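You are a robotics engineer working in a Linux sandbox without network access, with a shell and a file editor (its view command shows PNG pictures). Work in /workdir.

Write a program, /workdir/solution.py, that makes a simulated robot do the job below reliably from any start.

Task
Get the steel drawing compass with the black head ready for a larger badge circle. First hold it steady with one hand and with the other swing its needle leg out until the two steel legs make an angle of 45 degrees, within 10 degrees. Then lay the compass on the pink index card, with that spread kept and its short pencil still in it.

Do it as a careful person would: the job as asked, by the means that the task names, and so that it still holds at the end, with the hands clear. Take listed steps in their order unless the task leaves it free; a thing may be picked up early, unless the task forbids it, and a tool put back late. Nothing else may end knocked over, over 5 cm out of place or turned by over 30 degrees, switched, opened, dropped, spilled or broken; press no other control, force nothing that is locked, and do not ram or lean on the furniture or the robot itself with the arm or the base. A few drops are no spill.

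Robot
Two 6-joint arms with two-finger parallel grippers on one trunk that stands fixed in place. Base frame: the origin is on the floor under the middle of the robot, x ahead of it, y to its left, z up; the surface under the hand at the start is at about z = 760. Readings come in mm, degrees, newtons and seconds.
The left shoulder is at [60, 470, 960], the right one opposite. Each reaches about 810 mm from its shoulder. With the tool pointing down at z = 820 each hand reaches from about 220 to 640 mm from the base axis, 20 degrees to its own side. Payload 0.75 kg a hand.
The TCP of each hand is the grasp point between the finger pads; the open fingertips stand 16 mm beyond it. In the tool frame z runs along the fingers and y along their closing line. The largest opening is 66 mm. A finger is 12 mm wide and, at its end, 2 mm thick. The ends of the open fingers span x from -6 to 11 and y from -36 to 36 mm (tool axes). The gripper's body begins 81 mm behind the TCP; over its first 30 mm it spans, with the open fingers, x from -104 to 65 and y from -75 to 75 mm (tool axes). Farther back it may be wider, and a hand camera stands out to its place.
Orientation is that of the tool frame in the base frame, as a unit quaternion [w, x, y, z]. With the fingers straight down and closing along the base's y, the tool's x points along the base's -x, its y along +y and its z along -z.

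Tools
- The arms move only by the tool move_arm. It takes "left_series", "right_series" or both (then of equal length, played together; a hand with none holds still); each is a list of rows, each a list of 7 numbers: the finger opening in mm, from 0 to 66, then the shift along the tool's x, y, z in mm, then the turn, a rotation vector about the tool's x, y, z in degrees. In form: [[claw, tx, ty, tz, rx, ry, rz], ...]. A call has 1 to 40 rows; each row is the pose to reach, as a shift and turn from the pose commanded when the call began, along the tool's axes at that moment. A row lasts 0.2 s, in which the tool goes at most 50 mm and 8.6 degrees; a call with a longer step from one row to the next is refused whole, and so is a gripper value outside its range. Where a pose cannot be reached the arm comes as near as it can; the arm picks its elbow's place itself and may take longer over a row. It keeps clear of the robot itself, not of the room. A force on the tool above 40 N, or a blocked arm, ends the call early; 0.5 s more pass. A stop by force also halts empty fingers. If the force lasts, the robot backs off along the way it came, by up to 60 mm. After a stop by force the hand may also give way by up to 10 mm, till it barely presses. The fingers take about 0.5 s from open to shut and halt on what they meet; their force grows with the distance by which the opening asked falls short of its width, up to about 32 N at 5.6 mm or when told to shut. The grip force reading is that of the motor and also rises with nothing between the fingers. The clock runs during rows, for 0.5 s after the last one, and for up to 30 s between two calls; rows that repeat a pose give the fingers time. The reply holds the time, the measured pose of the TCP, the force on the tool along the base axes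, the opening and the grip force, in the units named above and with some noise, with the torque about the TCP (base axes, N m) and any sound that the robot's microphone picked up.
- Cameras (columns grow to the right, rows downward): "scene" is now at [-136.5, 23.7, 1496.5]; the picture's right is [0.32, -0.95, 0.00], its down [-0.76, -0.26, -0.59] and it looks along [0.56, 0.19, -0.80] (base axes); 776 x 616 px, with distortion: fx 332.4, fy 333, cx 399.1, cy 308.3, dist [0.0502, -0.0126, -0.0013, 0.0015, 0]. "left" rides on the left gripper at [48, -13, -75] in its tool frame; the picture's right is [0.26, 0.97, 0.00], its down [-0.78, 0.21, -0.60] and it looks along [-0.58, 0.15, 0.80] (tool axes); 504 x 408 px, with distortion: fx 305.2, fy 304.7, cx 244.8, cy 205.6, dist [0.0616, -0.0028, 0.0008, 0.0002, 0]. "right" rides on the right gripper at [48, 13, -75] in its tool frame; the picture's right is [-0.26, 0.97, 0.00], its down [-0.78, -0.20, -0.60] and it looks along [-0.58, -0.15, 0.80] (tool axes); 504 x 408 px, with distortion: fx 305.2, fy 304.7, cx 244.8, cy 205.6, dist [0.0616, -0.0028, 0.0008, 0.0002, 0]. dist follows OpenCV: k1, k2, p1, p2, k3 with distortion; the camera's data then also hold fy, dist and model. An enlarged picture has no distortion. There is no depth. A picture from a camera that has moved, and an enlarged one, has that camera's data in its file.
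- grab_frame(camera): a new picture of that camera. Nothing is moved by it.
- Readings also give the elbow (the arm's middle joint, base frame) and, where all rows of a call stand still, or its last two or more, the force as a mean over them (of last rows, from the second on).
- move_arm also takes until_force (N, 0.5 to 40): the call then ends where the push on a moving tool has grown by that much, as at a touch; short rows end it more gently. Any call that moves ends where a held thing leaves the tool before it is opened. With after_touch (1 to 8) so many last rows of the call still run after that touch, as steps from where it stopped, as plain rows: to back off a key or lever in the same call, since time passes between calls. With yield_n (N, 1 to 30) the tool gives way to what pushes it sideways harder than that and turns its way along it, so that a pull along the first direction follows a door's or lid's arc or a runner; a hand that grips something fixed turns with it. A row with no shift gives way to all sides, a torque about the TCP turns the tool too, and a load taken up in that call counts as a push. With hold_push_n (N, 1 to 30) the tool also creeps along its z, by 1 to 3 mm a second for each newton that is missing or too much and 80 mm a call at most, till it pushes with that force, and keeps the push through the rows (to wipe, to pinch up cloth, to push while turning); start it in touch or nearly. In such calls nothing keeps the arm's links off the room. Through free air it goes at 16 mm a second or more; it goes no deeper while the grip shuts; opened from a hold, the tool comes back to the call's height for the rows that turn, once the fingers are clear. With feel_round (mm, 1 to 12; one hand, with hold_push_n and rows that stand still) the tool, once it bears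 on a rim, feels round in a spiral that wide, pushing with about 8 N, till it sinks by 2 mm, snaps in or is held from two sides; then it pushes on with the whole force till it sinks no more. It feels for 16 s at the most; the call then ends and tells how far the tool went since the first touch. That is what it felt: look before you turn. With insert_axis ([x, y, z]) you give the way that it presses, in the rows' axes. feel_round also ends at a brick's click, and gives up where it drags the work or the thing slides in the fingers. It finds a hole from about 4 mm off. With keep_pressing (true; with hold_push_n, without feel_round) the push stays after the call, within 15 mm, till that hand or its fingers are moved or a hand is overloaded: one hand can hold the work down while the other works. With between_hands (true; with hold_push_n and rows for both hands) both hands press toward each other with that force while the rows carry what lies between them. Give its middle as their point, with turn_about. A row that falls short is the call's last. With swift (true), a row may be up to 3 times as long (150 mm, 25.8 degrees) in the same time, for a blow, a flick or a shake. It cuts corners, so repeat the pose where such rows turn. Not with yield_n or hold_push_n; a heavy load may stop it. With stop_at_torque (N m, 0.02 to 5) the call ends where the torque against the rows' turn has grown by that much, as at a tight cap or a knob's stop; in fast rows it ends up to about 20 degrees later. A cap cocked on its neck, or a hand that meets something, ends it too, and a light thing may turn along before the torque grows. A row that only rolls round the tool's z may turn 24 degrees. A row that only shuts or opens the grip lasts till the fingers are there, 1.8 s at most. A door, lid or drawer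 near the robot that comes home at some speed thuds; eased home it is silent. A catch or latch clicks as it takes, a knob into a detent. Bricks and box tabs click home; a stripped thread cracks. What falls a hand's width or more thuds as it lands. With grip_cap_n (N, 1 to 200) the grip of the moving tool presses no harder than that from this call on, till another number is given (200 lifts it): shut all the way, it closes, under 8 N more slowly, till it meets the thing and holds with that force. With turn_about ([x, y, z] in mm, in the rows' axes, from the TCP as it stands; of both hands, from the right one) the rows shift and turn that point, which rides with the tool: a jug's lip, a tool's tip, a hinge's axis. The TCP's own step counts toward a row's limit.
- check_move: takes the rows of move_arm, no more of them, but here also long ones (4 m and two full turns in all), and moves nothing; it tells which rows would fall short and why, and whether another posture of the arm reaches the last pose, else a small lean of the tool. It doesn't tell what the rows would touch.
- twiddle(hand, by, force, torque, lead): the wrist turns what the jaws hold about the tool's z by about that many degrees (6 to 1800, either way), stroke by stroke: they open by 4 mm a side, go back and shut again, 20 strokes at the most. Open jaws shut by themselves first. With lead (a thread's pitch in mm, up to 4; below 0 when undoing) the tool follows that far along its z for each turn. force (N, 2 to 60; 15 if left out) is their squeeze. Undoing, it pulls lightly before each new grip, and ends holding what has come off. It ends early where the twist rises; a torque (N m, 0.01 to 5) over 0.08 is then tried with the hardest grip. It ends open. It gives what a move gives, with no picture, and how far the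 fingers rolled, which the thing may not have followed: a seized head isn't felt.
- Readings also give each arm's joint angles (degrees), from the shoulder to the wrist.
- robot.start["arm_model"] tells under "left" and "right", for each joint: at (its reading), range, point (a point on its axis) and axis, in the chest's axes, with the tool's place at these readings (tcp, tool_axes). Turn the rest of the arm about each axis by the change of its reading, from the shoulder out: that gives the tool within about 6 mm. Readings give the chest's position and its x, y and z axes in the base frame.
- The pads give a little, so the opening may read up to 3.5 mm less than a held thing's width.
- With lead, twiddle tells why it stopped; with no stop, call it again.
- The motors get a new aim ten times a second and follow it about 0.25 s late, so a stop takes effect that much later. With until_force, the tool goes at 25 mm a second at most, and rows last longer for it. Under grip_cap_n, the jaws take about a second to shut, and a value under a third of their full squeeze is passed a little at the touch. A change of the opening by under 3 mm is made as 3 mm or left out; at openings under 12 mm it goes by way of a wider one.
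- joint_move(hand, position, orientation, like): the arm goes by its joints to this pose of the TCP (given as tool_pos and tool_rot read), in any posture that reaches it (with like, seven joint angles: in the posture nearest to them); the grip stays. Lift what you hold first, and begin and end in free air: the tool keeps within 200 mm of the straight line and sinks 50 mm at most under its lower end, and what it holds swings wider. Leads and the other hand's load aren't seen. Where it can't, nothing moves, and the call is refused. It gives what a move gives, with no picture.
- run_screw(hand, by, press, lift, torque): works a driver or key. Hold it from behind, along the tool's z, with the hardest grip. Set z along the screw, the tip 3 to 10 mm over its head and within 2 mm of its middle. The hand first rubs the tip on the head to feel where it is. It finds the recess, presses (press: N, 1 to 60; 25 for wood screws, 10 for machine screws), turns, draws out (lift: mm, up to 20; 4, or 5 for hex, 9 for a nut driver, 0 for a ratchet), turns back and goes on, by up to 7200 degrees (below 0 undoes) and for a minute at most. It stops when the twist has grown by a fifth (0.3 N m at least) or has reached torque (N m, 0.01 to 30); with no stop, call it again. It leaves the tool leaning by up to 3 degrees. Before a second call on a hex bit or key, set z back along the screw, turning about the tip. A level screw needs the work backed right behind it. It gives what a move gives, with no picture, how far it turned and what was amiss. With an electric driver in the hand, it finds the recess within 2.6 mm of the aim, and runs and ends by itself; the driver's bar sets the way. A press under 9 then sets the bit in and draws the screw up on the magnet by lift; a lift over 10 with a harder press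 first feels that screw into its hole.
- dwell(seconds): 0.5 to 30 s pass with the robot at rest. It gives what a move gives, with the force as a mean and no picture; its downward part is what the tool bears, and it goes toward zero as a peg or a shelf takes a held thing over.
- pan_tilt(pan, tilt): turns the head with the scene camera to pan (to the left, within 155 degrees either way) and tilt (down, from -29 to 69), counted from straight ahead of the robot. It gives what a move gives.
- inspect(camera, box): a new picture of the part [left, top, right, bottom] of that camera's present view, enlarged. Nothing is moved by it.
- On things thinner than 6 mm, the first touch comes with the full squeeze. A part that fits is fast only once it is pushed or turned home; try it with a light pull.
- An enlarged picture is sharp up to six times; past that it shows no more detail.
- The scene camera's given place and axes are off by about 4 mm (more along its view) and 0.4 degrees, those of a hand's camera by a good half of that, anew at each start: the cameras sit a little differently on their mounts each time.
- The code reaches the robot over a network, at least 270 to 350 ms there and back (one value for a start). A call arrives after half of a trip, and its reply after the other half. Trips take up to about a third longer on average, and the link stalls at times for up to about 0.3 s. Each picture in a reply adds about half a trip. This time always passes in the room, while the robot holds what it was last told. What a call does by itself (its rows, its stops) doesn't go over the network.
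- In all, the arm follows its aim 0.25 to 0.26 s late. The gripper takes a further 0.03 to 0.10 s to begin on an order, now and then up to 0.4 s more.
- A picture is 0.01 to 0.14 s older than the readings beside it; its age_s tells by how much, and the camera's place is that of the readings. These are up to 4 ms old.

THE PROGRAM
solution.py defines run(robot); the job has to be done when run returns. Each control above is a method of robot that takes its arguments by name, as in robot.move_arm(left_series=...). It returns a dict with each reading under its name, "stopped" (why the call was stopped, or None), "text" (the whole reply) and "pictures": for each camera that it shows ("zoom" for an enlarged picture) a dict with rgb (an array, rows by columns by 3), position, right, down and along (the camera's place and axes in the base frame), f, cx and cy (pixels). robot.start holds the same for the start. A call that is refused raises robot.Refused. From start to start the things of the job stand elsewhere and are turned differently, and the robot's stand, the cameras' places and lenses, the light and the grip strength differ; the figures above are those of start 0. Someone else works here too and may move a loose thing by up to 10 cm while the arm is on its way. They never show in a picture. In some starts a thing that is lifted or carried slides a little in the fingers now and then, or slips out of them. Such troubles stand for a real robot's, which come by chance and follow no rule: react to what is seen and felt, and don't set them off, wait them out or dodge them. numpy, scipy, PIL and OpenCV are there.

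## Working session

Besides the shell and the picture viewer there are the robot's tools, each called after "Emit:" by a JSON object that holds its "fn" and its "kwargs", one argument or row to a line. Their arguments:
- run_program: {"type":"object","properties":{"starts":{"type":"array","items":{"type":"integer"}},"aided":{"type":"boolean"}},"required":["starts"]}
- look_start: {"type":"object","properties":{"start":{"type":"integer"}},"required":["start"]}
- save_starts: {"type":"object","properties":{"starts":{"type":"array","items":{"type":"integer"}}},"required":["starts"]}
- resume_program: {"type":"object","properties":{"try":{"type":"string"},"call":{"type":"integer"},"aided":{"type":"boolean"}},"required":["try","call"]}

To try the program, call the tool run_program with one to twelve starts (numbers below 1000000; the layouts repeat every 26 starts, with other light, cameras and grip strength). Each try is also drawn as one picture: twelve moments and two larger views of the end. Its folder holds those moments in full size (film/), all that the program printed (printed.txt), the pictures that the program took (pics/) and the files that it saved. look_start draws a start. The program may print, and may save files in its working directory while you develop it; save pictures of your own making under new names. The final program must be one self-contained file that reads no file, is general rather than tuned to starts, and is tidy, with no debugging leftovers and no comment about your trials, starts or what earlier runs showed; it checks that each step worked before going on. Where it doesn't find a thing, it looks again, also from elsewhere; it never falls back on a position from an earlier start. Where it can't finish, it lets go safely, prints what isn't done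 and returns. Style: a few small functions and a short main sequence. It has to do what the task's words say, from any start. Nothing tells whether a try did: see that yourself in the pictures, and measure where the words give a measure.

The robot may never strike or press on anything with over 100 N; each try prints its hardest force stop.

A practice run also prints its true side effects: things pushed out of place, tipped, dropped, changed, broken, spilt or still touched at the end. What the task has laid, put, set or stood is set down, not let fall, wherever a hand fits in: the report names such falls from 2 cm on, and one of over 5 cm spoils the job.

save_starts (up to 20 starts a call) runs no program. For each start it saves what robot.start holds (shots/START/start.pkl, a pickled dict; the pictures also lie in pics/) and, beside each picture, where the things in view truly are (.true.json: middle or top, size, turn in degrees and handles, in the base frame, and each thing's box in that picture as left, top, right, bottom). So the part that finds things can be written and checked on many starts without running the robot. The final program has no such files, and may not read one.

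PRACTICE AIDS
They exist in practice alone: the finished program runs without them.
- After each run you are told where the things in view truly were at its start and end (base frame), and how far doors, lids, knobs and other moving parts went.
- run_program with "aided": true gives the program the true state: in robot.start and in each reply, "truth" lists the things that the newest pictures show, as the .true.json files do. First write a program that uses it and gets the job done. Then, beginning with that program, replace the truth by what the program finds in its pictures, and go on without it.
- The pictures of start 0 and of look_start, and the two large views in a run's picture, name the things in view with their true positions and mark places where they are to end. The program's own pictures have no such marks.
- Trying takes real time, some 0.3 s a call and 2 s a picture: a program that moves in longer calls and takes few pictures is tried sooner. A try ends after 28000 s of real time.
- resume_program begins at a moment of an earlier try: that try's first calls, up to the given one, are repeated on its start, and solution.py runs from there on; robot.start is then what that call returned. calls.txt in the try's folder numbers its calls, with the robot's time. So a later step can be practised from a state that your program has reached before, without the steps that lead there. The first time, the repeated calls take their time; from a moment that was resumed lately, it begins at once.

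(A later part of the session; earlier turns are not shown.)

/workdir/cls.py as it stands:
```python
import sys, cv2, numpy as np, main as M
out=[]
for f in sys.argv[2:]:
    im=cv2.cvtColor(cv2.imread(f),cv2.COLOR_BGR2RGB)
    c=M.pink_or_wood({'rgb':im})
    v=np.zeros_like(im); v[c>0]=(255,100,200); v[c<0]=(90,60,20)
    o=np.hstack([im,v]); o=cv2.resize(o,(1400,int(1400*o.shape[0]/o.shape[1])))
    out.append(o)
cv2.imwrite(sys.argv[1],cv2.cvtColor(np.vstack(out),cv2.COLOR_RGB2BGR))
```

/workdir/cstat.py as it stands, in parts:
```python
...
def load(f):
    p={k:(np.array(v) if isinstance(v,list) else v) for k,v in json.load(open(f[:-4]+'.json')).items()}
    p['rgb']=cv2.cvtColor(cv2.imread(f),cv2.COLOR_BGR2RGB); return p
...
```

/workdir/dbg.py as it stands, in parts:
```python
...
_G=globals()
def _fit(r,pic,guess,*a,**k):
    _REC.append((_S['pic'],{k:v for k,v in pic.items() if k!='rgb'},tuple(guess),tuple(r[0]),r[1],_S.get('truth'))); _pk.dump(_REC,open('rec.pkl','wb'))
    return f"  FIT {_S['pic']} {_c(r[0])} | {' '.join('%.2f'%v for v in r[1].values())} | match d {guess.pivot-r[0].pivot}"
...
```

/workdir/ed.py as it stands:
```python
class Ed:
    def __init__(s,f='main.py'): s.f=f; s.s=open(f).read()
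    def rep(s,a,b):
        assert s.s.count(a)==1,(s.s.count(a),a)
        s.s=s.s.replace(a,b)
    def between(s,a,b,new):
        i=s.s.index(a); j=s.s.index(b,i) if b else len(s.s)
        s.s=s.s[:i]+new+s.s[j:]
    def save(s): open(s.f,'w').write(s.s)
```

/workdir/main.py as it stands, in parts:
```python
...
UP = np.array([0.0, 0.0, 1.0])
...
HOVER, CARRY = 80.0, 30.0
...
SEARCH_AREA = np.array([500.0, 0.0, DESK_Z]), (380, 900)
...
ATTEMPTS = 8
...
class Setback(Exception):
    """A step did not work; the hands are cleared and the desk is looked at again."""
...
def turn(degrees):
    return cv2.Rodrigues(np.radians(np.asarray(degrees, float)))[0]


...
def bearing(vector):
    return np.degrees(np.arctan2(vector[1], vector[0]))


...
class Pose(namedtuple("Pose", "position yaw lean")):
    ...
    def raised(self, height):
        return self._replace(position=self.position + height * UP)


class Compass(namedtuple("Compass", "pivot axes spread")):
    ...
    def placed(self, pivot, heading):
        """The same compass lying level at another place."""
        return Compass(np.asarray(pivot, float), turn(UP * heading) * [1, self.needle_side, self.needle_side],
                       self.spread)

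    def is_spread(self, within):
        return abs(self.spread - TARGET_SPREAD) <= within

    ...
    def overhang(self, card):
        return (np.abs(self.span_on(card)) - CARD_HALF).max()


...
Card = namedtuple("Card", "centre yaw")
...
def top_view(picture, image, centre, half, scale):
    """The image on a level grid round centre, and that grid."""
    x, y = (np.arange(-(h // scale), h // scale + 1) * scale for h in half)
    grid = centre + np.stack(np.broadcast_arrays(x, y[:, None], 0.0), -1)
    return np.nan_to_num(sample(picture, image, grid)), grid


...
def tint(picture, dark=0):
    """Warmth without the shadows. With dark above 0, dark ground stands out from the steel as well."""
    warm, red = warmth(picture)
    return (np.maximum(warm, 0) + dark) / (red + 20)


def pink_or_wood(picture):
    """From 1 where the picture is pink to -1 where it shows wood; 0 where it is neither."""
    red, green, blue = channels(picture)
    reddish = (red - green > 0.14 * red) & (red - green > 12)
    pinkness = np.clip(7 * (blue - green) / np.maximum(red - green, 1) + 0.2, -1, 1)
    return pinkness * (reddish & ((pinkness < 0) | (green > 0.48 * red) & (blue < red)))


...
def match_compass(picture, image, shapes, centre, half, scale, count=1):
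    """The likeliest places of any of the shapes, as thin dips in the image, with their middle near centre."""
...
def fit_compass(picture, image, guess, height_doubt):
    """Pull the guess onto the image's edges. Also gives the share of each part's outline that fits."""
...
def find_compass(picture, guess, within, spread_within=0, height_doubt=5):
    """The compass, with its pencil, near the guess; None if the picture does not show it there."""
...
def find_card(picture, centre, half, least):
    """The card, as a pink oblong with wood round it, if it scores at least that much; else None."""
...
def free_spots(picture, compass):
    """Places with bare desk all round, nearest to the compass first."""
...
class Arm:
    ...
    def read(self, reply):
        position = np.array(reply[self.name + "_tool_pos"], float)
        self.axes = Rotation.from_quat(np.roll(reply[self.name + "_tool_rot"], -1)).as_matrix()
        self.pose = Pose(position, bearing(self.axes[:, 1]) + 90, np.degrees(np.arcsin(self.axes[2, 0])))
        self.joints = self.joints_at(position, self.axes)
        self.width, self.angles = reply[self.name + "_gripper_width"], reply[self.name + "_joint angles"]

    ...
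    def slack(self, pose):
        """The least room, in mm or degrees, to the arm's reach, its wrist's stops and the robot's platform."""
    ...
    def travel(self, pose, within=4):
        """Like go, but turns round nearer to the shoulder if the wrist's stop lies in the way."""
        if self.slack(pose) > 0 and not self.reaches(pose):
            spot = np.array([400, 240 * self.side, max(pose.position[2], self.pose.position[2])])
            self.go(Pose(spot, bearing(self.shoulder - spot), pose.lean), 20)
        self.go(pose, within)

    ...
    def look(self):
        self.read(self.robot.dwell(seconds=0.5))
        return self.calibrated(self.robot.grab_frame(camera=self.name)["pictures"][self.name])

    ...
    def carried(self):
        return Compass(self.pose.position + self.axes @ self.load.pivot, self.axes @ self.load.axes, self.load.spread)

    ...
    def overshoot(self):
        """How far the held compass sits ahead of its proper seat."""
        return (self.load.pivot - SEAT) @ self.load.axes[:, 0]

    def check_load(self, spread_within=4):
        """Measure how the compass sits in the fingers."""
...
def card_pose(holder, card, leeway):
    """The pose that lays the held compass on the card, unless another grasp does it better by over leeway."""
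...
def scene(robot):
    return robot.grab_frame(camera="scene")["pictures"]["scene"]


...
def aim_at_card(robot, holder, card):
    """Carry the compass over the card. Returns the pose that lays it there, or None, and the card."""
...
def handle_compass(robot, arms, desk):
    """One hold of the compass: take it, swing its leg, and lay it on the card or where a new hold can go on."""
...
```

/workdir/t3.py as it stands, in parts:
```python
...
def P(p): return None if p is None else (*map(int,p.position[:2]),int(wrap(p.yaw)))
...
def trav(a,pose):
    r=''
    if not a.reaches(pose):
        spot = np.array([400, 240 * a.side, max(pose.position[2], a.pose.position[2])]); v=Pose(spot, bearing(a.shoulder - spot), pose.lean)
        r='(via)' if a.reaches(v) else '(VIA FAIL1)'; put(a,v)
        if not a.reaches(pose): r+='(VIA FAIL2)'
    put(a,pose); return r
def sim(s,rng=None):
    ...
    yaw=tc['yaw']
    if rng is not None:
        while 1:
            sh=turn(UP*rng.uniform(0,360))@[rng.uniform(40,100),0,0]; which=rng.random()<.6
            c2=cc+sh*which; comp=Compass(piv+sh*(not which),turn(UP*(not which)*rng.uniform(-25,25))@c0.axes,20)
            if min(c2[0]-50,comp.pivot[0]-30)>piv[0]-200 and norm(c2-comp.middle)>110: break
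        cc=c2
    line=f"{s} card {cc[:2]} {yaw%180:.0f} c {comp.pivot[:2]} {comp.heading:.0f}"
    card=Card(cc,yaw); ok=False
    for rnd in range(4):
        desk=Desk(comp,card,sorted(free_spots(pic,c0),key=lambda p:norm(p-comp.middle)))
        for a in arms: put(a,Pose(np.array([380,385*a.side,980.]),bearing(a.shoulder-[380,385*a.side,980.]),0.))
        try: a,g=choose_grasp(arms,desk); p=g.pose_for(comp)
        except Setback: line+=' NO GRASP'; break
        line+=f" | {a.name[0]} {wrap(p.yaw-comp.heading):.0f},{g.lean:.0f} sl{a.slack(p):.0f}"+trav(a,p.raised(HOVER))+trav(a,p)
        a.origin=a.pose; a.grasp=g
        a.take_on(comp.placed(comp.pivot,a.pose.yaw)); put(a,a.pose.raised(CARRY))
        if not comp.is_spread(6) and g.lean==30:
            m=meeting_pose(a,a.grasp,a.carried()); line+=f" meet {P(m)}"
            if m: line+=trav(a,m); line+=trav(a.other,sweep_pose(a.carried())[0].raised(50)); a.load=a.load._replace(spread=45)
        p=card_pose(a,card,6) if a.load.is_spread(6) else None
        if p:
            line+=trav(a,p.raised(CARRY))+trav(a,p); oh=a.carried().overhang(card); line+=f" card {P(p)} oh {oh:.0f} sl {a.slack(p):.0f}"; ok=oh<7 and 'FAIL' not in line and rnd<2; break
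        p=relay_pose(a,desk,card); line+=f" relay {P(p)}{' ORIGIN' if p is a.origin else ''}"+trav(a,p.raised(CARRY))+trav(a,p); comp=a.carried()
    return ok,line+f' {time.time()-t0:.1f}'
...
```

```bash
cd /workdir && cat > t7.py <<'EOF'
import glob,pickle,numpy as np,cv2, main as M, main_v3 as O
from cstat import load
np.set_printoptions(precision=1,suppress=True,linewidth=200)
rec=pickle.load(open('runs/022_start7000/rec.pkl','rb'))
g=[r for r in rec if 'right' in r[0]][0]; guess=M.Compass(*g[3]); print(guess.pivot,guess.heading)
for f in sorted(glob.glob('runs/021_start7000/pics/*_right.png'))[1:]:
    p=load(f)
    o=O.find_compass(p,O.Compass(*guess),35,height_doubt=12); n=M.find_compass(p,guess,35,height_doubt=12)
    sh=[M.Compass(guess.pivot,M.turn(M.UP*y)@guess.axes,guess.spread) for y in range(-20,21,4)]
    im=M.tint(p,20); m,=M.match_compass(p,im,sh,guess.middle,(35,35),1.0); c,fits=M.fit_compass(p,im,m,12)
    print(f[-14:],p['position'],'old',o and (o.pivot,round(o.heading,1),round(o.spread,1)),'new',n and (n.pivot,round(n.heading,1),round(n.spread,1)),'dark',c.pivot,np.array(list(fits.values())))
EOF
python t7.py
cat > t8.py <<'EOF'
import glob,numpy as np,main as M, main_v3 as O, sys
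from cstat import load
np.set_printoptions(precision=1,suppress=True,linewidth=200)
seen=set()
for d in sorted(glob.glob('runs/*'),reverse=True)+sorted(glob.glob('shots/*')):
    st=d.split('start')[-1]
    if st in seen: continue
    seen.add(st)
    fs=sorted(glob.glob(d+'/pics/*_scene.png'))
    for f in fs[1:2]+fs[-1:]:
        p=load(f); o=O.find_card(p,*M.SEARCH_AREA,least=0.6); n=M.find_card(p,*M.SEARCH_AREA,least=0.6); n8=M.find_card(p,*M.SEARCH_AREA,least=0.7)
        if (o is None)!=(n is None) or o and (np.linalg.norm(o.centre-n.centre)>2.5 or abs(o.yaw-n.yaw)>3.1) or n8 is None: print(f,o,n,n8 is None,flush=True)
print('done',len(seen))
EOF
time python t8.py
```

```text
[321.   91.2 787.9] -88.55280642318068
/144_right.png [371.9   7.1 936.1] old None new (array([326.9,  40.7, 802.6]), np.float64(-72.8), np.float64(18.9)) dark [326.9  40.7 802.6] [1.  0.8 1.  0.9 0.2 0.3 0.2 0. ]
/148_right.png [371.5   8.2 964. ] old None new None dark [317.5  51.9 784.3] [0.9 0.8 0.  0.5 0.4 0.2 0.  0.1]
/219_right.png [375.6   5.9 946.4] old None new None dark [321.4  46.  791.3] [1.  0.7 0.  0.8 0.2 0.3 0.  0.2]
/225_right.png [374.8   6.9 965.6] old None new None dark [319.9  56.9 796.6] [0.7 0.8 0.1 0.1 0.4 0.2 0.3 0.3]
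/289_right.png [374.7 -12.5 941.6] old None new None dark [306.   79.  787.3] [0.  0.  0.9 0.5 0.2 0.  0.  0. ]
/293_right.png [375.1 -12.7 961.4] old None new None dark [315.6  54.8 791.3] [0.5 0.5 0.2 0.1 0.  0.  0.  0. ]
/361_right.png [374.9 -11.3 942.7] old None new None dark [306.7  75.5 797.3] [0.  0.  0.8 0.5 0.1 0.  0.  0. ]
/365_right.png [373.5 -11.8 967.1] old None new None dark [310.3  53.6 782.1] [0.5 0.5 0.  0.  0.  0.  0.  0. ]
/426_right.png [375.4 -14.  943.9] old None new None dark [302.9  73.3 795. ] [0.  0.  0.7 0.6 0.2 0.  0.  0. ]
/430_right.png [383.  -16.2 917.3] old None new None dark [313.9  32.  794.9] [0.8 1.  0.  0.  0.  0.  0.  0. ]
/435_right.png [381.6 -15.3 938.4] old None new None dark [309.7  40.2 785.8] [0.7 0.9 0.  0.  0.  0.2 0.  0. ]
/495_right.png [375.8  -8.6 945.6] old None new None dark [301.8  76.7 791. ] [0.  0.  0.7 0.4 0.  0.  0.  0. ]
/498_right.png [381.8 -13.4 918.2] old None new None dark [311.2  34.2 792.5] [0.9 1.  0.  0.  0.  0.2 0.  0. ]
runs/022_start7000/pics/186_scene.png Card(centre=array([694., 432., 760.]), yaw=np.float64(44.5)) Card(centre=array([694., 432., 760.]), yaw=np.float64(44.5)) True
runs/017_start18/pics/208_scene.png Card(centre=array([ 337., -103.,  760.]), yaw=np.float64(168.5)) Card(centre=array([ 337., -103.,  760.]), yaw=np.float64(168.5)) True
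runs/014_start0/pics/117_scene.png Card(centre=array([ 372., -115.,  760.]), yaw=np.float64(71.5)) Card(centre=array([ 372., -115.,  760.]), yaw=np.float64(71.5)) True
done 70
real	1m31.985s
user	1m29.805s
sys	0m2.527s
```

```bash
cd /workdir && cat > t7.py <<'EOF'
import glob,pickle,numpy as np,cv2, main as M, main_v3 as O
from cstat import load
np.set_printoptions(precision=1,suppress=True,linewidth=200)
for f in sorted(glob.glob('runs/021_start7000/pics/*_right.png'))[1:]:
    p=load(f); n_=int(f[-13:-10])
    h=M.bearing(np.cross(p['right'],[0,0,-1]))
    guess=M.Compass(np.array([322,35 if n_<250 else 15,797.]),M.turn(M.UP*(-73 if n_<250 else -75)),20)
    o=O.find_compass(p,O.Compass(*guess),35,height_doubt=12); n=M.find_compass(p,guess,35,height_doubt=12)
    sh=[M.Compass(guess.pivot,M.turn(M.UP*y)@guess.axes,guess.spread) for y in range(-20,21,4)]
    im=M.tint(p,20); m,=M.match_compass(p,im,sh,guess.middle,(35,35),1.0); c,fits=M.fit_compass(p,im,m,12)
    print(f[-13:],p['position'],'old',o and (o.pivot,round(o.heading),round(o.spread)),'new',n and (n.pivot,round(n.heading),round(n.spread)),'dark',c.pivot,round(c.heading),np.array(list(fits.values())))
EOF
python t7.py
cat > t9.py <<'EOF'
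import numpy as np,main as M, main_v3 as O
from cstat import load
for f in ['runs/022_start7000/pics/186_scene.png','runs/017_start18/pics/208_scene.png','runs/014_start0/pics/117_scene.png','runs/022_start7014/pics/091_scene.png','runs/022_start7014/pics/241_scene.png']:
    p=load(f); r=[]
    for X in (O,M):
        lo,hi=0,1
        for _ in range(6):
            m=(lo+hi)/2
            if X.find_card(p,*M.SEARCH_AREA,least=m): lo=m
            else: hi=m
        r.append((lo,X.find_card(p,*M.SEARCH_AREA,least=lo).centre[:2]))
    print(f,r)
EOF
python t9.py; python cls.py /tmp/c1.png runs/022_start7014/pics/091_scene.png runs/022_start7000/pics/186_scene.png
```

```text
144_right.png [371.9   7.1 936.1] old None new (array([327.1,  40.7, 803.6]), -73, 19) dark [327.1  40.7 803.6] -73 [1.  0.6 1.  0.9 0.2 0.3 0.2 0. ]
148_right.png [371.5   8.2 964. ] old None new (array([325.8,  37.1, 795.3]), -73, 22) dark [325.8  37.1 795.3] -73 [0.9 0.2 1.  0.7 0.9 0.4 0.1 0.2]
219_right.png [375.6   5.9 946.4] old None new (array([326.9,  37. , 797.4]), -71, 20) dark [326.9  37.  797.4] -71 [1.  0.8 1.  0.8 0.9 0.3 0.1 0.2]
225_right.png [374.8   6.9 965.6] old None new (array([327.5,  34.6, 796.4]), -72, 22) dark [327.5  34.6 796.4] -72 [0.9 0.2 1.  0.6 0.9 0.3 0.3 0.2]
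289_right.png [374.7 -12.5 941.6] old None new (array([325.2,  13.7, 795.5]), -68, 21) dark [325.2  13.7 795.5] -68 [0.9 0.3 1.  0.8 0.9 0.4 0.1 0.2]
293_right.png [375.1 -12.7 961.4] old None new (array([324.2,  10.4, 789.9]), -68, 23) dark [324.2  10.4 789.9] -68 [0.7 0.  1.  0.6 0.8 0.3 0.4 0.3]
361_right.png [374.9 -11.3 942.7] old None new (array([323.8,  12.5, 793.7]), -68, 23) dark [323.8  12.5 793.7] -68 [0.7 0.2 1.  0.8 0.5 0.2 0.2 0.2]
365_right.png [373.5 -11.8 967.1] old None new (array([325.3,  14.6, 803.2]), -69, 19) dark [325.3  14.6 803.2] -69 [0.9 0.  1.  0.9 0.9 0.4 0.1 0.1]
426_right.png [375.4 -14.  943.9] old (array([324.7,  11.2, 799.3]), -68, 21) new (array([324.7,  11.2, 799.3]), -68, 21) dark [324.4  10.8 796.6] -67 [0.9 0.7 1.  0.8 0.6 0.4 0.1 0.2]
430_right.png [383.  -16.2 917.3] old None new (array([324.9,  12.7, 799.6]), -68, 21) dark [324.9  12.7 799.6] -68 [1.  0.9 1.  1.  0.2 0.4 0.  0. ]
435_right.png [381.6 -15.3 938.4] old None new (array([325.4,  11.9, 801.1]), -67, 20) dark [325.4  11.9 801.1] -67 [1.  0.6 1.  0.7 0.  0.4 0.  0. ]
495_right.png [375.8  -8.6 945.6] old (array([323.1,  16. , 798.5]), -68, 21) new (array([323.1,  16. , 798.5]), -68, 21) dark [324.9  13.4 800.9] -67 [0.9 0.2 1.  0.8 0.2 0.4 0.2 0.2]
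498_right.png [381.8 -13.4 918.2] old None new (array([324.3,  16.8, 802. ]), -68, 20) dark [324.3  16.8 802. ] -68 [1.  0.9 1.  1.  0.2 0.2 0.  0. ]
runs/022_start7000/pics/186_scene.png [(0.921875, array([694., 432.])), (0.671875, array([694., 432.]))]
runs/017_start18/pics/208_scene.png [(0.84375, array([ 337., -103.])), (0.640625, array([ 337., -103.]))]
runs/014_start0/pics/117_scene.png [(0.828125, array([ 372., -115.])), (0.640625, array([ 372., -115.]))]
runs/022_start7014/pics/091_scene.png [(0.8125, array([536., 586.])), (0.234375, array([ 372., -112.]))]
runs/022_start7014/pics/241_scene.png [(0.90625, array([532., 544.])), (0.59375, array([ 376., -106.]))]
```

View /tmp/c1.png

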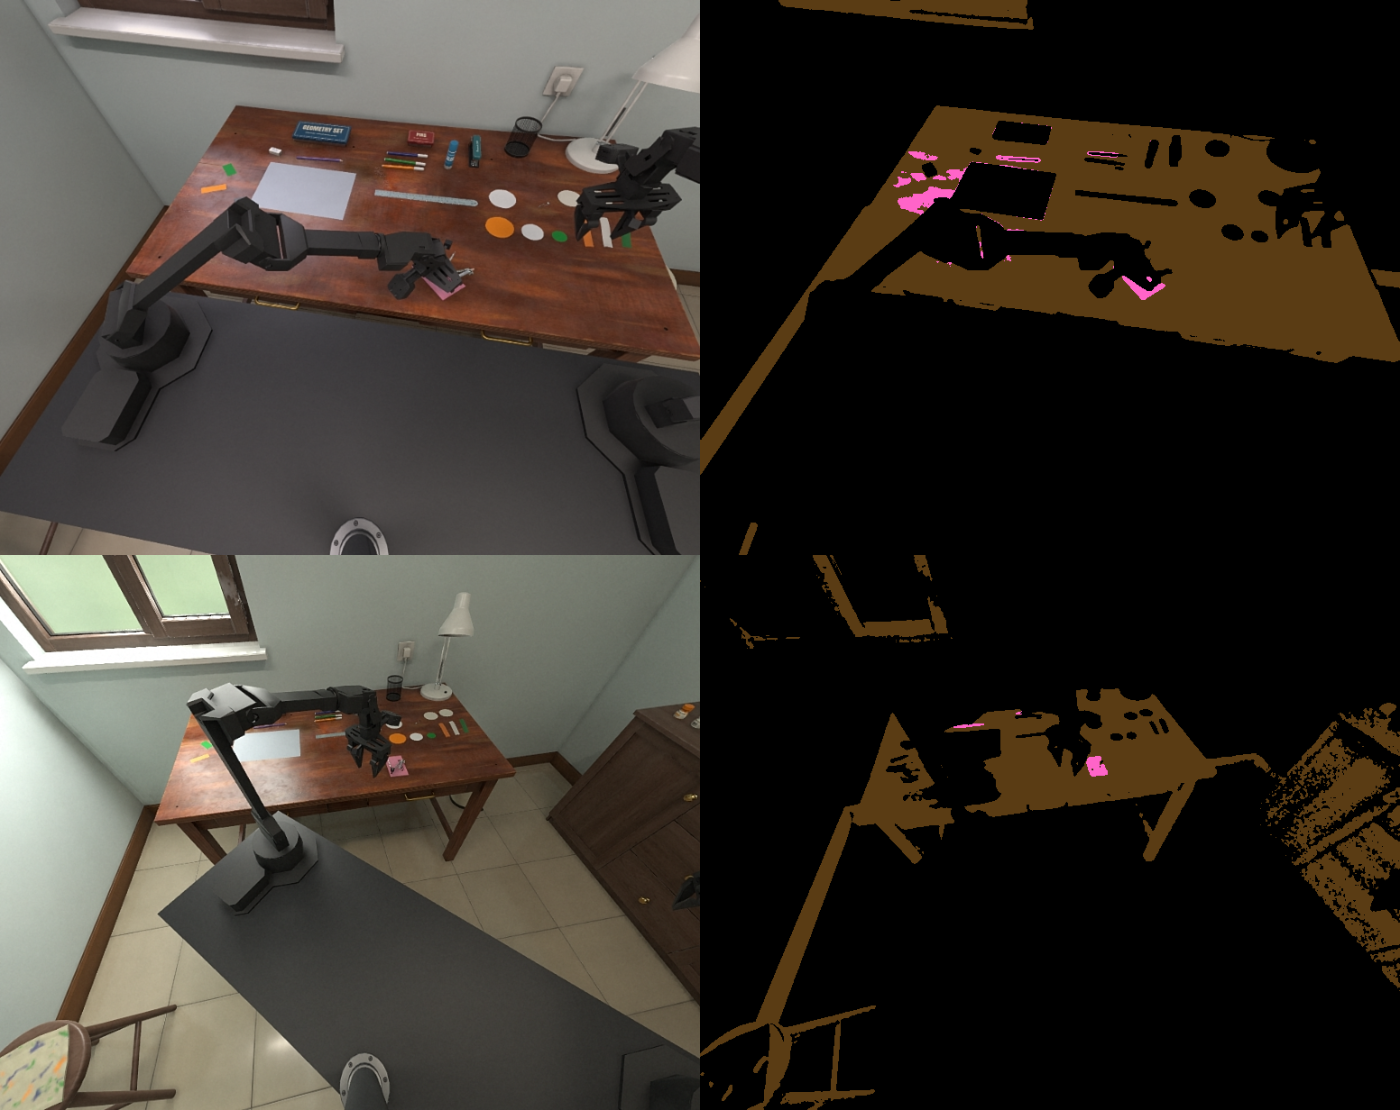

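```bash
cd /workdir && cat > e2.py <<'EOF'
from ed import Ed
e=Ed()
e.rep('np.clip(7 * (blue - green) / np.maximum(red - green, 1) + 0.2, -1, 1)','np.clip(8 * (blue - green) / np.maximum(red - green, 1) + 0.3, -1, 1)')
e.rep('''def find_card(picture, centre, half, least):''','''def find_card(picture, centre, half, least=0.55):''')
e.rep('find_card(picture, *SEARCH_AREA, least=0.6)','find_card(picture, *SEARCH_AREA)')
e.rep('find_card(scene(robot), card.centre, (100, 100), least=0.6)','find_card(scene(robot), card.centre, (100, 100))')
e.rep('max(15 - slack, 0) / 2, pose','max(15 + holder.caution - slack, 0) / 2, pose')
e.between('def aim_at_card','def put_down','''def aim_at_card(robot, holder, card, leeway):
    """Carry the compass over the card. Returns the pose that lays it there, or None, and the card."""
    seen = None
    for _ in range(6):
        card = seen or find_card(scene(robot), card.centre, (100, 100)) or card
        pose = card_pose(holder, card, leeway + 4 if seen else leeway)
        if pose is None and seen:
            holder.caution += 15
        if pose is None or seen and norm((pose.position - holder.pose.position)[:2]) < 25:
            return pose, card
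        holder.travel(pose.raised(CARRY))
        holder.check_load()
        seen = find_card(holder.look(), np.r_[card.centre[:2], holder.desk_z], (30, 30), least=0.25)
    return None, card


''')
e.rep('def handle_compass(robot, arms, desk):','def handle_compass(robot, arms, desk, leeway):')
e.rep('aim_at_card(robot, holder, card)\n','aim_at_card(robot, holder, card, leeway)\n')
e.rep('for _ in range(ATTEMPTS):','for attempt in range(ATTEMPTS):')
e.rep('handle_compass(robot, arms, desk)\n','handle_compass(robot, arms, desk, leeway=6 + 2 * attempt)\n')
e.rep('desk.compass.overhang(desk.card) > 10','desk.compass.overhang(desk.card) > 12')
e.save()
EOF
python e2.py; python t9.py
cat > t10.py <<'EOF'
import glob,numpy as np,main as M, main_v3 as O
from cstat import load
for f in sorted(glob.glob('runs/021_start7014/pics/*_scene.png')):
    p=load(f); o=O.find_card(p,*M.SEARCH_AREA,least=0.6); n=M.find_card(p,*M.SEARCH_AREA)
    print(f[-13:],o and o.centre[:2],n and n.centre[:2])
EOF
python t10.py
```

```text
runs/022_start7000/pics/186_scene.png [(0.921875, array([694., 432.])), (0.734375, array([694., 432.]))]
runs/017_start18/pics/208_scene.png [(0.84375, array([ 337., -103.])), (0.671875, array([ 337., -103.]))]
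runs/014_start0/pics/117_scene.png [(0.828125, array([ 372., -115.])), (0.671875, array([ 372., -115.]))]
runs/022_start7014/pics/091_scene.png [(0.8125, array([536., 586.])), (0.421875, array([556., 561.]))]
runs/022_start7014/pics/241_scene.png [(0.90625, array([532., 544.])), (0.59375, array([ 376., -106.]))]
000_scene.png [ 376. -112.] [ 376. -112.]
007_scene.png [ 376. -113.] [ 376. -112.]
076_scene.png [539. 584.] None
085_scene.png [ 452. -115.] [ 451. -116.]
110_scene.png [ 451. -116.] [ 451. -116.]
138_scene.png [532. 546.] None
158_scene.png [ 452. -115.] [ 451. -116.]
205_scene.png [532. 544.] None
231_scene.png [ 452. -116.] [ 451. -116.]
261_scene.png [ 452. -115.] [ 451. -116.]
284_scene.png [ 452. -115.] [ 451. -116.]
322_scene.png [532. 543.] None
349_scene.png [ 452. -115.] [ 451. -116.]
406_scene.png [532. 548.] None
427_scene.png [ 452. -115.] [ 451. -116.]
493_scene.png [ 452. -115.] [ 451. -116.]
517_scene.png [ 451. -116.] [ 451. -116.]
543_scene.png [531. 551.] None
565_scene.png [ 451. -116.] [ 451. -116.]
```

```bash
cd /workdir && python - <<'EOF'
s=open('t3.py').read()
s=s.replace("card=Card(cc,yaw); ok=False\n    for rnd in range(4):","""card=Card(cc,yaw); ok=False
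    R=rng or np.random.default_rng(s)
    bias={a:(turn(UP*R.uniform(0,360))@[R.uniform(8,22),0,0],R.uniform(-7,7)) for a in arms}
    for rnd in range(8):""")
i=s.index("        p=card_pose(a,card,6)"); j=s.index("        p=relay_pose")
s=s[:i]+"""        p=card_pose(a,card,6+2*rnd) if a.load.is_spread(6) else None
        if p:
            line+=trav(a,p.raised(CARRY)); seen=Card(card.centre+bias[a][0],card.yaw+bias[a][1]); p=card_pose(a,seen,10+2*rnd)
            if p is None: a.caution+=15; line+=' BIAS'
        if p:
            line+=trav(a,p.raised(CARRY))+trav(a,p); c=a.carried(); oh=c.overhang(seen); line+=f" card {P(p)} oh {oh:.0f} sl {a.slack(p):.0f}"; ok=oh<9 and 'FAIL' not in line and rnd<2
            if oh<=12: break
            comp=c.placed(card.centre+turn(-UP*bias[a][1])@(c.pivot-seen.centre),c.heading-bias[a][1]); continue
"""+s[j:]
open('t3b.py','w').write(s)
EOF
(timeout 560 python t3b.py r 1 104 > /tmp/a.txt &  timeout 560 python t3b.py > /tmp/b.txt; timeout 400 python t3b.py r 2 52 > /tmp/c.txt; wait); cut -c1-330 /tmp/b.txt | grep "BIAS\|FAIL\|NO GR"; echo; cut -c1-520 /tmp/a.txt /tmp/c.txt
```

```text
15 card [387. -55.] 23 c [380. 130.] -18 | l 0,30 sl35 meet (343, -118, -45) BIAS relay (388, 62, 26) | r 0,30 sl42 card (358, -36, 2) oh -2 sl 22 2.1
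```

```bash
cd /workdir && cut -c1-250 /tmp/b.txt; wc /tmp/a.txt /tmp/c.txt; sed -e 's/^    R=rng or.*/    R=np.random.default_rng(s); card=Card(np.array([268.,-33,760]),128.5)/' -e 's/^    bias=.*/    bias={arms[0]:(np.array([-20,15,0.]),6),arms[1]:(np.array([-15,-10,0.]),-4)}/' t3b.py > t3c.py; python t3c.py 17
```

```text
0 card [331. -35.] 73 c [430.  30.] -18 | l 0,30 sl60 meet (343, -118, -45)(via) card (363, -20, -129) oh -2 sl 33 1.4
1 card [396. -72.] 89 c [380.  80.] -18 | l 0,30 sl35 meet (343, -118, -45)(via) card (405, -39, -111) oh -2 sl 20 1.4
2 card [417. -80.] 149 c [380.  80.] -18 | l 0,30 sl35 meet (343, -118, -45) card (394, -26, -42) oh -2 sl 23 1.4
3 card [ 364. -165.] 145 c [380.  80.] -18 | l 0,30 sl35 meet (343, -118, -45) card (355, -116, -46) oh -2 sl 22 1.4
4 card [ 419. -183.] 59 c [380.  30.] -18 | r 7,30 sl24 meet (371, 45, 25)(via) card (404, -198, 53) oh 1 sl 20 1.5
5 card [ 396. -142.] 74 c [380. 130.] -18 | l 0,30 sl35 meet (343, -118, -45)(via) card (385, -113, -73) oh 6 sl 15 1.4
6 card [679. 430.] 44 c [495. 679.] 28 | l 14,30 sl30 meet (343, -118, -45) card (620, 422, 26) oh -2 sl 58 1.3
7 card [277. -89.] 177 c [380. 180.] -18 | l 0,30 sl35 meet (343, -118, -45) relay (334, 85, 90) | r 0,30 sl42 card (317, -102, 166) oh -2 sl 92 2.1
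8 card [316.  15.] 136 c [430.  80.] -18 | l 0,30 sl64 meet (343, -118, -45)(via) card (303, 83, -70) oh 1 sl 17 1.5
9 card [ 389. -128.] 145 c [430.  80.] -18 | l 0,30 sl64 meet (343, -118, -45) card (381, -93, -49) oh -2 sl 13 1.4
10 card [ 421. -122.] 94 c [380.  80.] -18 | l 0,30 sl35 meet (343, -118, -45)(via) card (421, -87, -73) oh 2 sl 17 1.4
11 card [281. -61.] 174 c [380. 130.] -18 | l 0,30 sl35 meet (343, -118, -45) relay (368, 60, 30) | r 0,30 sl41(via) card (328, -86, 163) oh -2 sl 76 1.9
12 card [ 333. -170.] 135 c [380.  80.] -18 | l 0,30 sl35 meet (343, -118, -45) card (318, -114, -53) oh 1 sl 18 1.4
13 card [ 331. -195.] 4 c [430.  30.] -18 | l 0,30 sl60 meet (343, -118, -45) relay (416, 11, 15) | r 0,30 sl60(via) card (371, -206, 174) oh -2 sl 102 1.9
14 card [454. -85.] 75 c [380.  80.] -18 | l 0,30 sl35 meet (343, -118, -45)(via) card (449, -52, -82) oh 3 sl 19 1.4
15 card [387. -55.] 23 c [380. 130.] -18 | l 0,30 sl35 meet (343, -118, -45) BIAS relay (388, 62, 26) | r 0,30 sl42 card (358, -36, 2) oh -2 sl 22 2.1
16 card [ 346. -134.] 150 c [380. 180.] -18 | l 0,30 sl35 meet (343, -118, -45) card (318, -95, -51) oh -2 sl 19 1.3
17 card [261. -37.] 129 c [380. 180.] -18 | l 0,30 sl35 meet (343, -118, -45) relay (334, 85, 90) | r 0,30 sl42 card (258, -71, 115) oh -1 sl 17 1.7
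18 card [ 330. -102.] 168 c [430. 130.] -18 | l 0,30 sl61 meet (343, -118, -45) relay (397, 60, 30) | r 0,30 sl42(via) card (380, -125, 152) oh -2 sl 79 1.7
19 card [ 334. -149.] 141 c [380.  80.] -18 | l 0,30 sl35 meet (343, -118, -45) card (306, -93, -58) oh -2 sl 11 1.3
20 card [ 373. -115.] 42 c [430.  80.] -18 | l 0,30 sl64 meet (343, -118, -45) relay (397, 52, 30) | r 0,30 sl43 card (328, -138, 40) oh 2 sl 9 1.7
21 card [331. -25.] 17 c [430.  30.] -18 | l 0,30 sl60 meet (343, -118, -45)(via) card (365, -9, -140) oh 3 sl 22 1.3
22 card [327. -71.] 134 c [380.  80.] -18 | l 0,30 sl35 meet (343, -118, -45) card (307, -28, -55) oh 1 sl 14 1.3
23 card [310. -64.] 110 c [380. 130.] -18 | l 0,30 sl35 meet (343, -118, -45)(via) card (320, -36, -91) oh -2 sl 54 1.3
24 card [333. -48.] 72 c [430.  30.] -18 | l 0,30 sl60 meet (343, -118, -45)(via) card (363, -8, -122) oh -2 sl 53 1.3
25 card [ 366. -125.] 71 c [380.  80.] -18 | l 0,30 sl35 meet (343, -118, -45)(via) card (371, -75, -96) oh 2 sl 34 1.3
0 0 0 /tmp/a.txt
0 0 0 /tmp/c.txt
0 0 0 total
17 card [261. -37.] 129 c [380. 180.] -18 | l 0,30 sl35 meet (343, -118, -45)(via) BIAS relay (334, 85, 89)(via) | r 0,30 sl41 card (255, -85, 112) oh -1 sl 13 2.0
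```

```bash
cd /workdir && cat > e3.py <<'EOF'
from ed import Ed
e=Ed()
e.between('def free_spots','# ------------------','''def free_spots(picture, compass):
    """Places that have bare desk all round once the compass is lifted."""
    view, grid = top_view(picture, pink_or_wood(picture), compass.middle, (400, 400), 3.0)
    under_compass = (view == 0) & (norm(grid - compass.middle, axis=-1) < 65)
    bare = cv2.medianBlur(np.uint8((view < 0) | under_compass), 3)
    roomy = 3.0 * cv2.distanceTransform(np.pad(bare, 1), cv2.DIST_L2, 5)[1:-1, 1:-1] > 65
    return grid[::7, ::7][roomy[::7, ::7]]


''')
e.rep('''    """A pose that lays the compass on bare desk so that a new grasp can go on from there."""''',
'''    """A pose near by that lays the compass on bare desk so that a new grasp can go on from there."""''')
e.rep('''    spots = [spot for spot in desk.free_spots if norm((spot - card.centre)[:2]) > 120]
''','''    spots = [spot for spot in desk.free_spots if norm((spot - card.centre)[:2]) > 120]
    spots.sort(key=lambda spot: norm(spot - compass.middle))
''')
e.rep('''        if compass.is_spread(5):
            break
        if abs(holder.overshoot()) > 4:
            raise Setback("the compass has slid in the fingers")
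''','''        has_slid = abs(holder.overshoot()) > 4
        if compass.is_spread(5) or has_slid:
            break
''')
e.save()
EOF
python e3.py; sed -i 's/sorted(free_spots(pic,c0),key=lambda p:norm(p-comp.middle))/free_spots(pic,c0)/' t3b.py; (timeout 560 python t3b.py r 3 104 > /tmp/a.txt 2>&1; echo rc $? >> /tmp/a.txt) &  cd /workdir; timeout 560 python t3b.py | grep relay | cut -c1-250; wait; cat /tmp/a.txt | cut -c1-500
```

```text
7 card [277. -89.] 177 c [380. 180.] -18 | l 0,30 sl35 meet (343, -118, -45) relay (292, 64, 90) | r 0,30 sl44 card (317, -102, 166) oh -2 sl 92 2.0
11 card [281. -61.] 174 c [380. 130.] -18 | l 0,30 sl35 meet (343, -118, -45) relay (368, 60, 30) | r 0,30 sl41(via) card (328, -86, 163) oh -2 sl 76 2.0
13 card [ 331. -195.] 4 c [430.  30.] -18 | l 0,30 sl60 meet (343, -118, -45) relay (369, -58, -45) | r 0,30 sl48 card (371, -206, 174) oh -2 sl 102 1.8
15 card [387. -55.] 23 c [380. 130.] -18 | l 0,30 sl35 meet (343, -118, -45) BIAS relay (388, 62, 26) | r 0,30 sl42 card (358, -36, 2) oh -2 sl 22 2.1
17 card [261. -37.] 129 c [380. 180.] -18 | l 0,30 sl35 meet (343, -118, -45) relay (348, -112, -90)(via) | r 0,30 sl45 card (258, -71, 115) oh -1 sl 17 1.8
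18 card [ 330. -102.] 168 c [430. 130.] -18 | l 0,30 sl61 meet (343, -118, -45) relay (440, -36, -15) | r 0,30 sl46(via) card (380, -125, 152) oh -2 sl 79 1.9
20 card [ 373. -115.] 42 c [430.  80.] -18 | l 0,30 sl64 meet (343, -118, -45) relay (376, 52, 30) | r 0,30 sl47 card (328, -138, 40) oh 2 sl 9 2.0
rc 0
```

```bash
cd /workdir && sed -i 's/^def _fit(r,pic,guess,/def _fit(r,pic,image,guess,/' dbg.py && cp main.py main_v4.py && cat main.py dbg.py > solution.py && python -c "import solution" && rm -f log.txt && awk 'length>120' main.py
```

```text
(no output)
```

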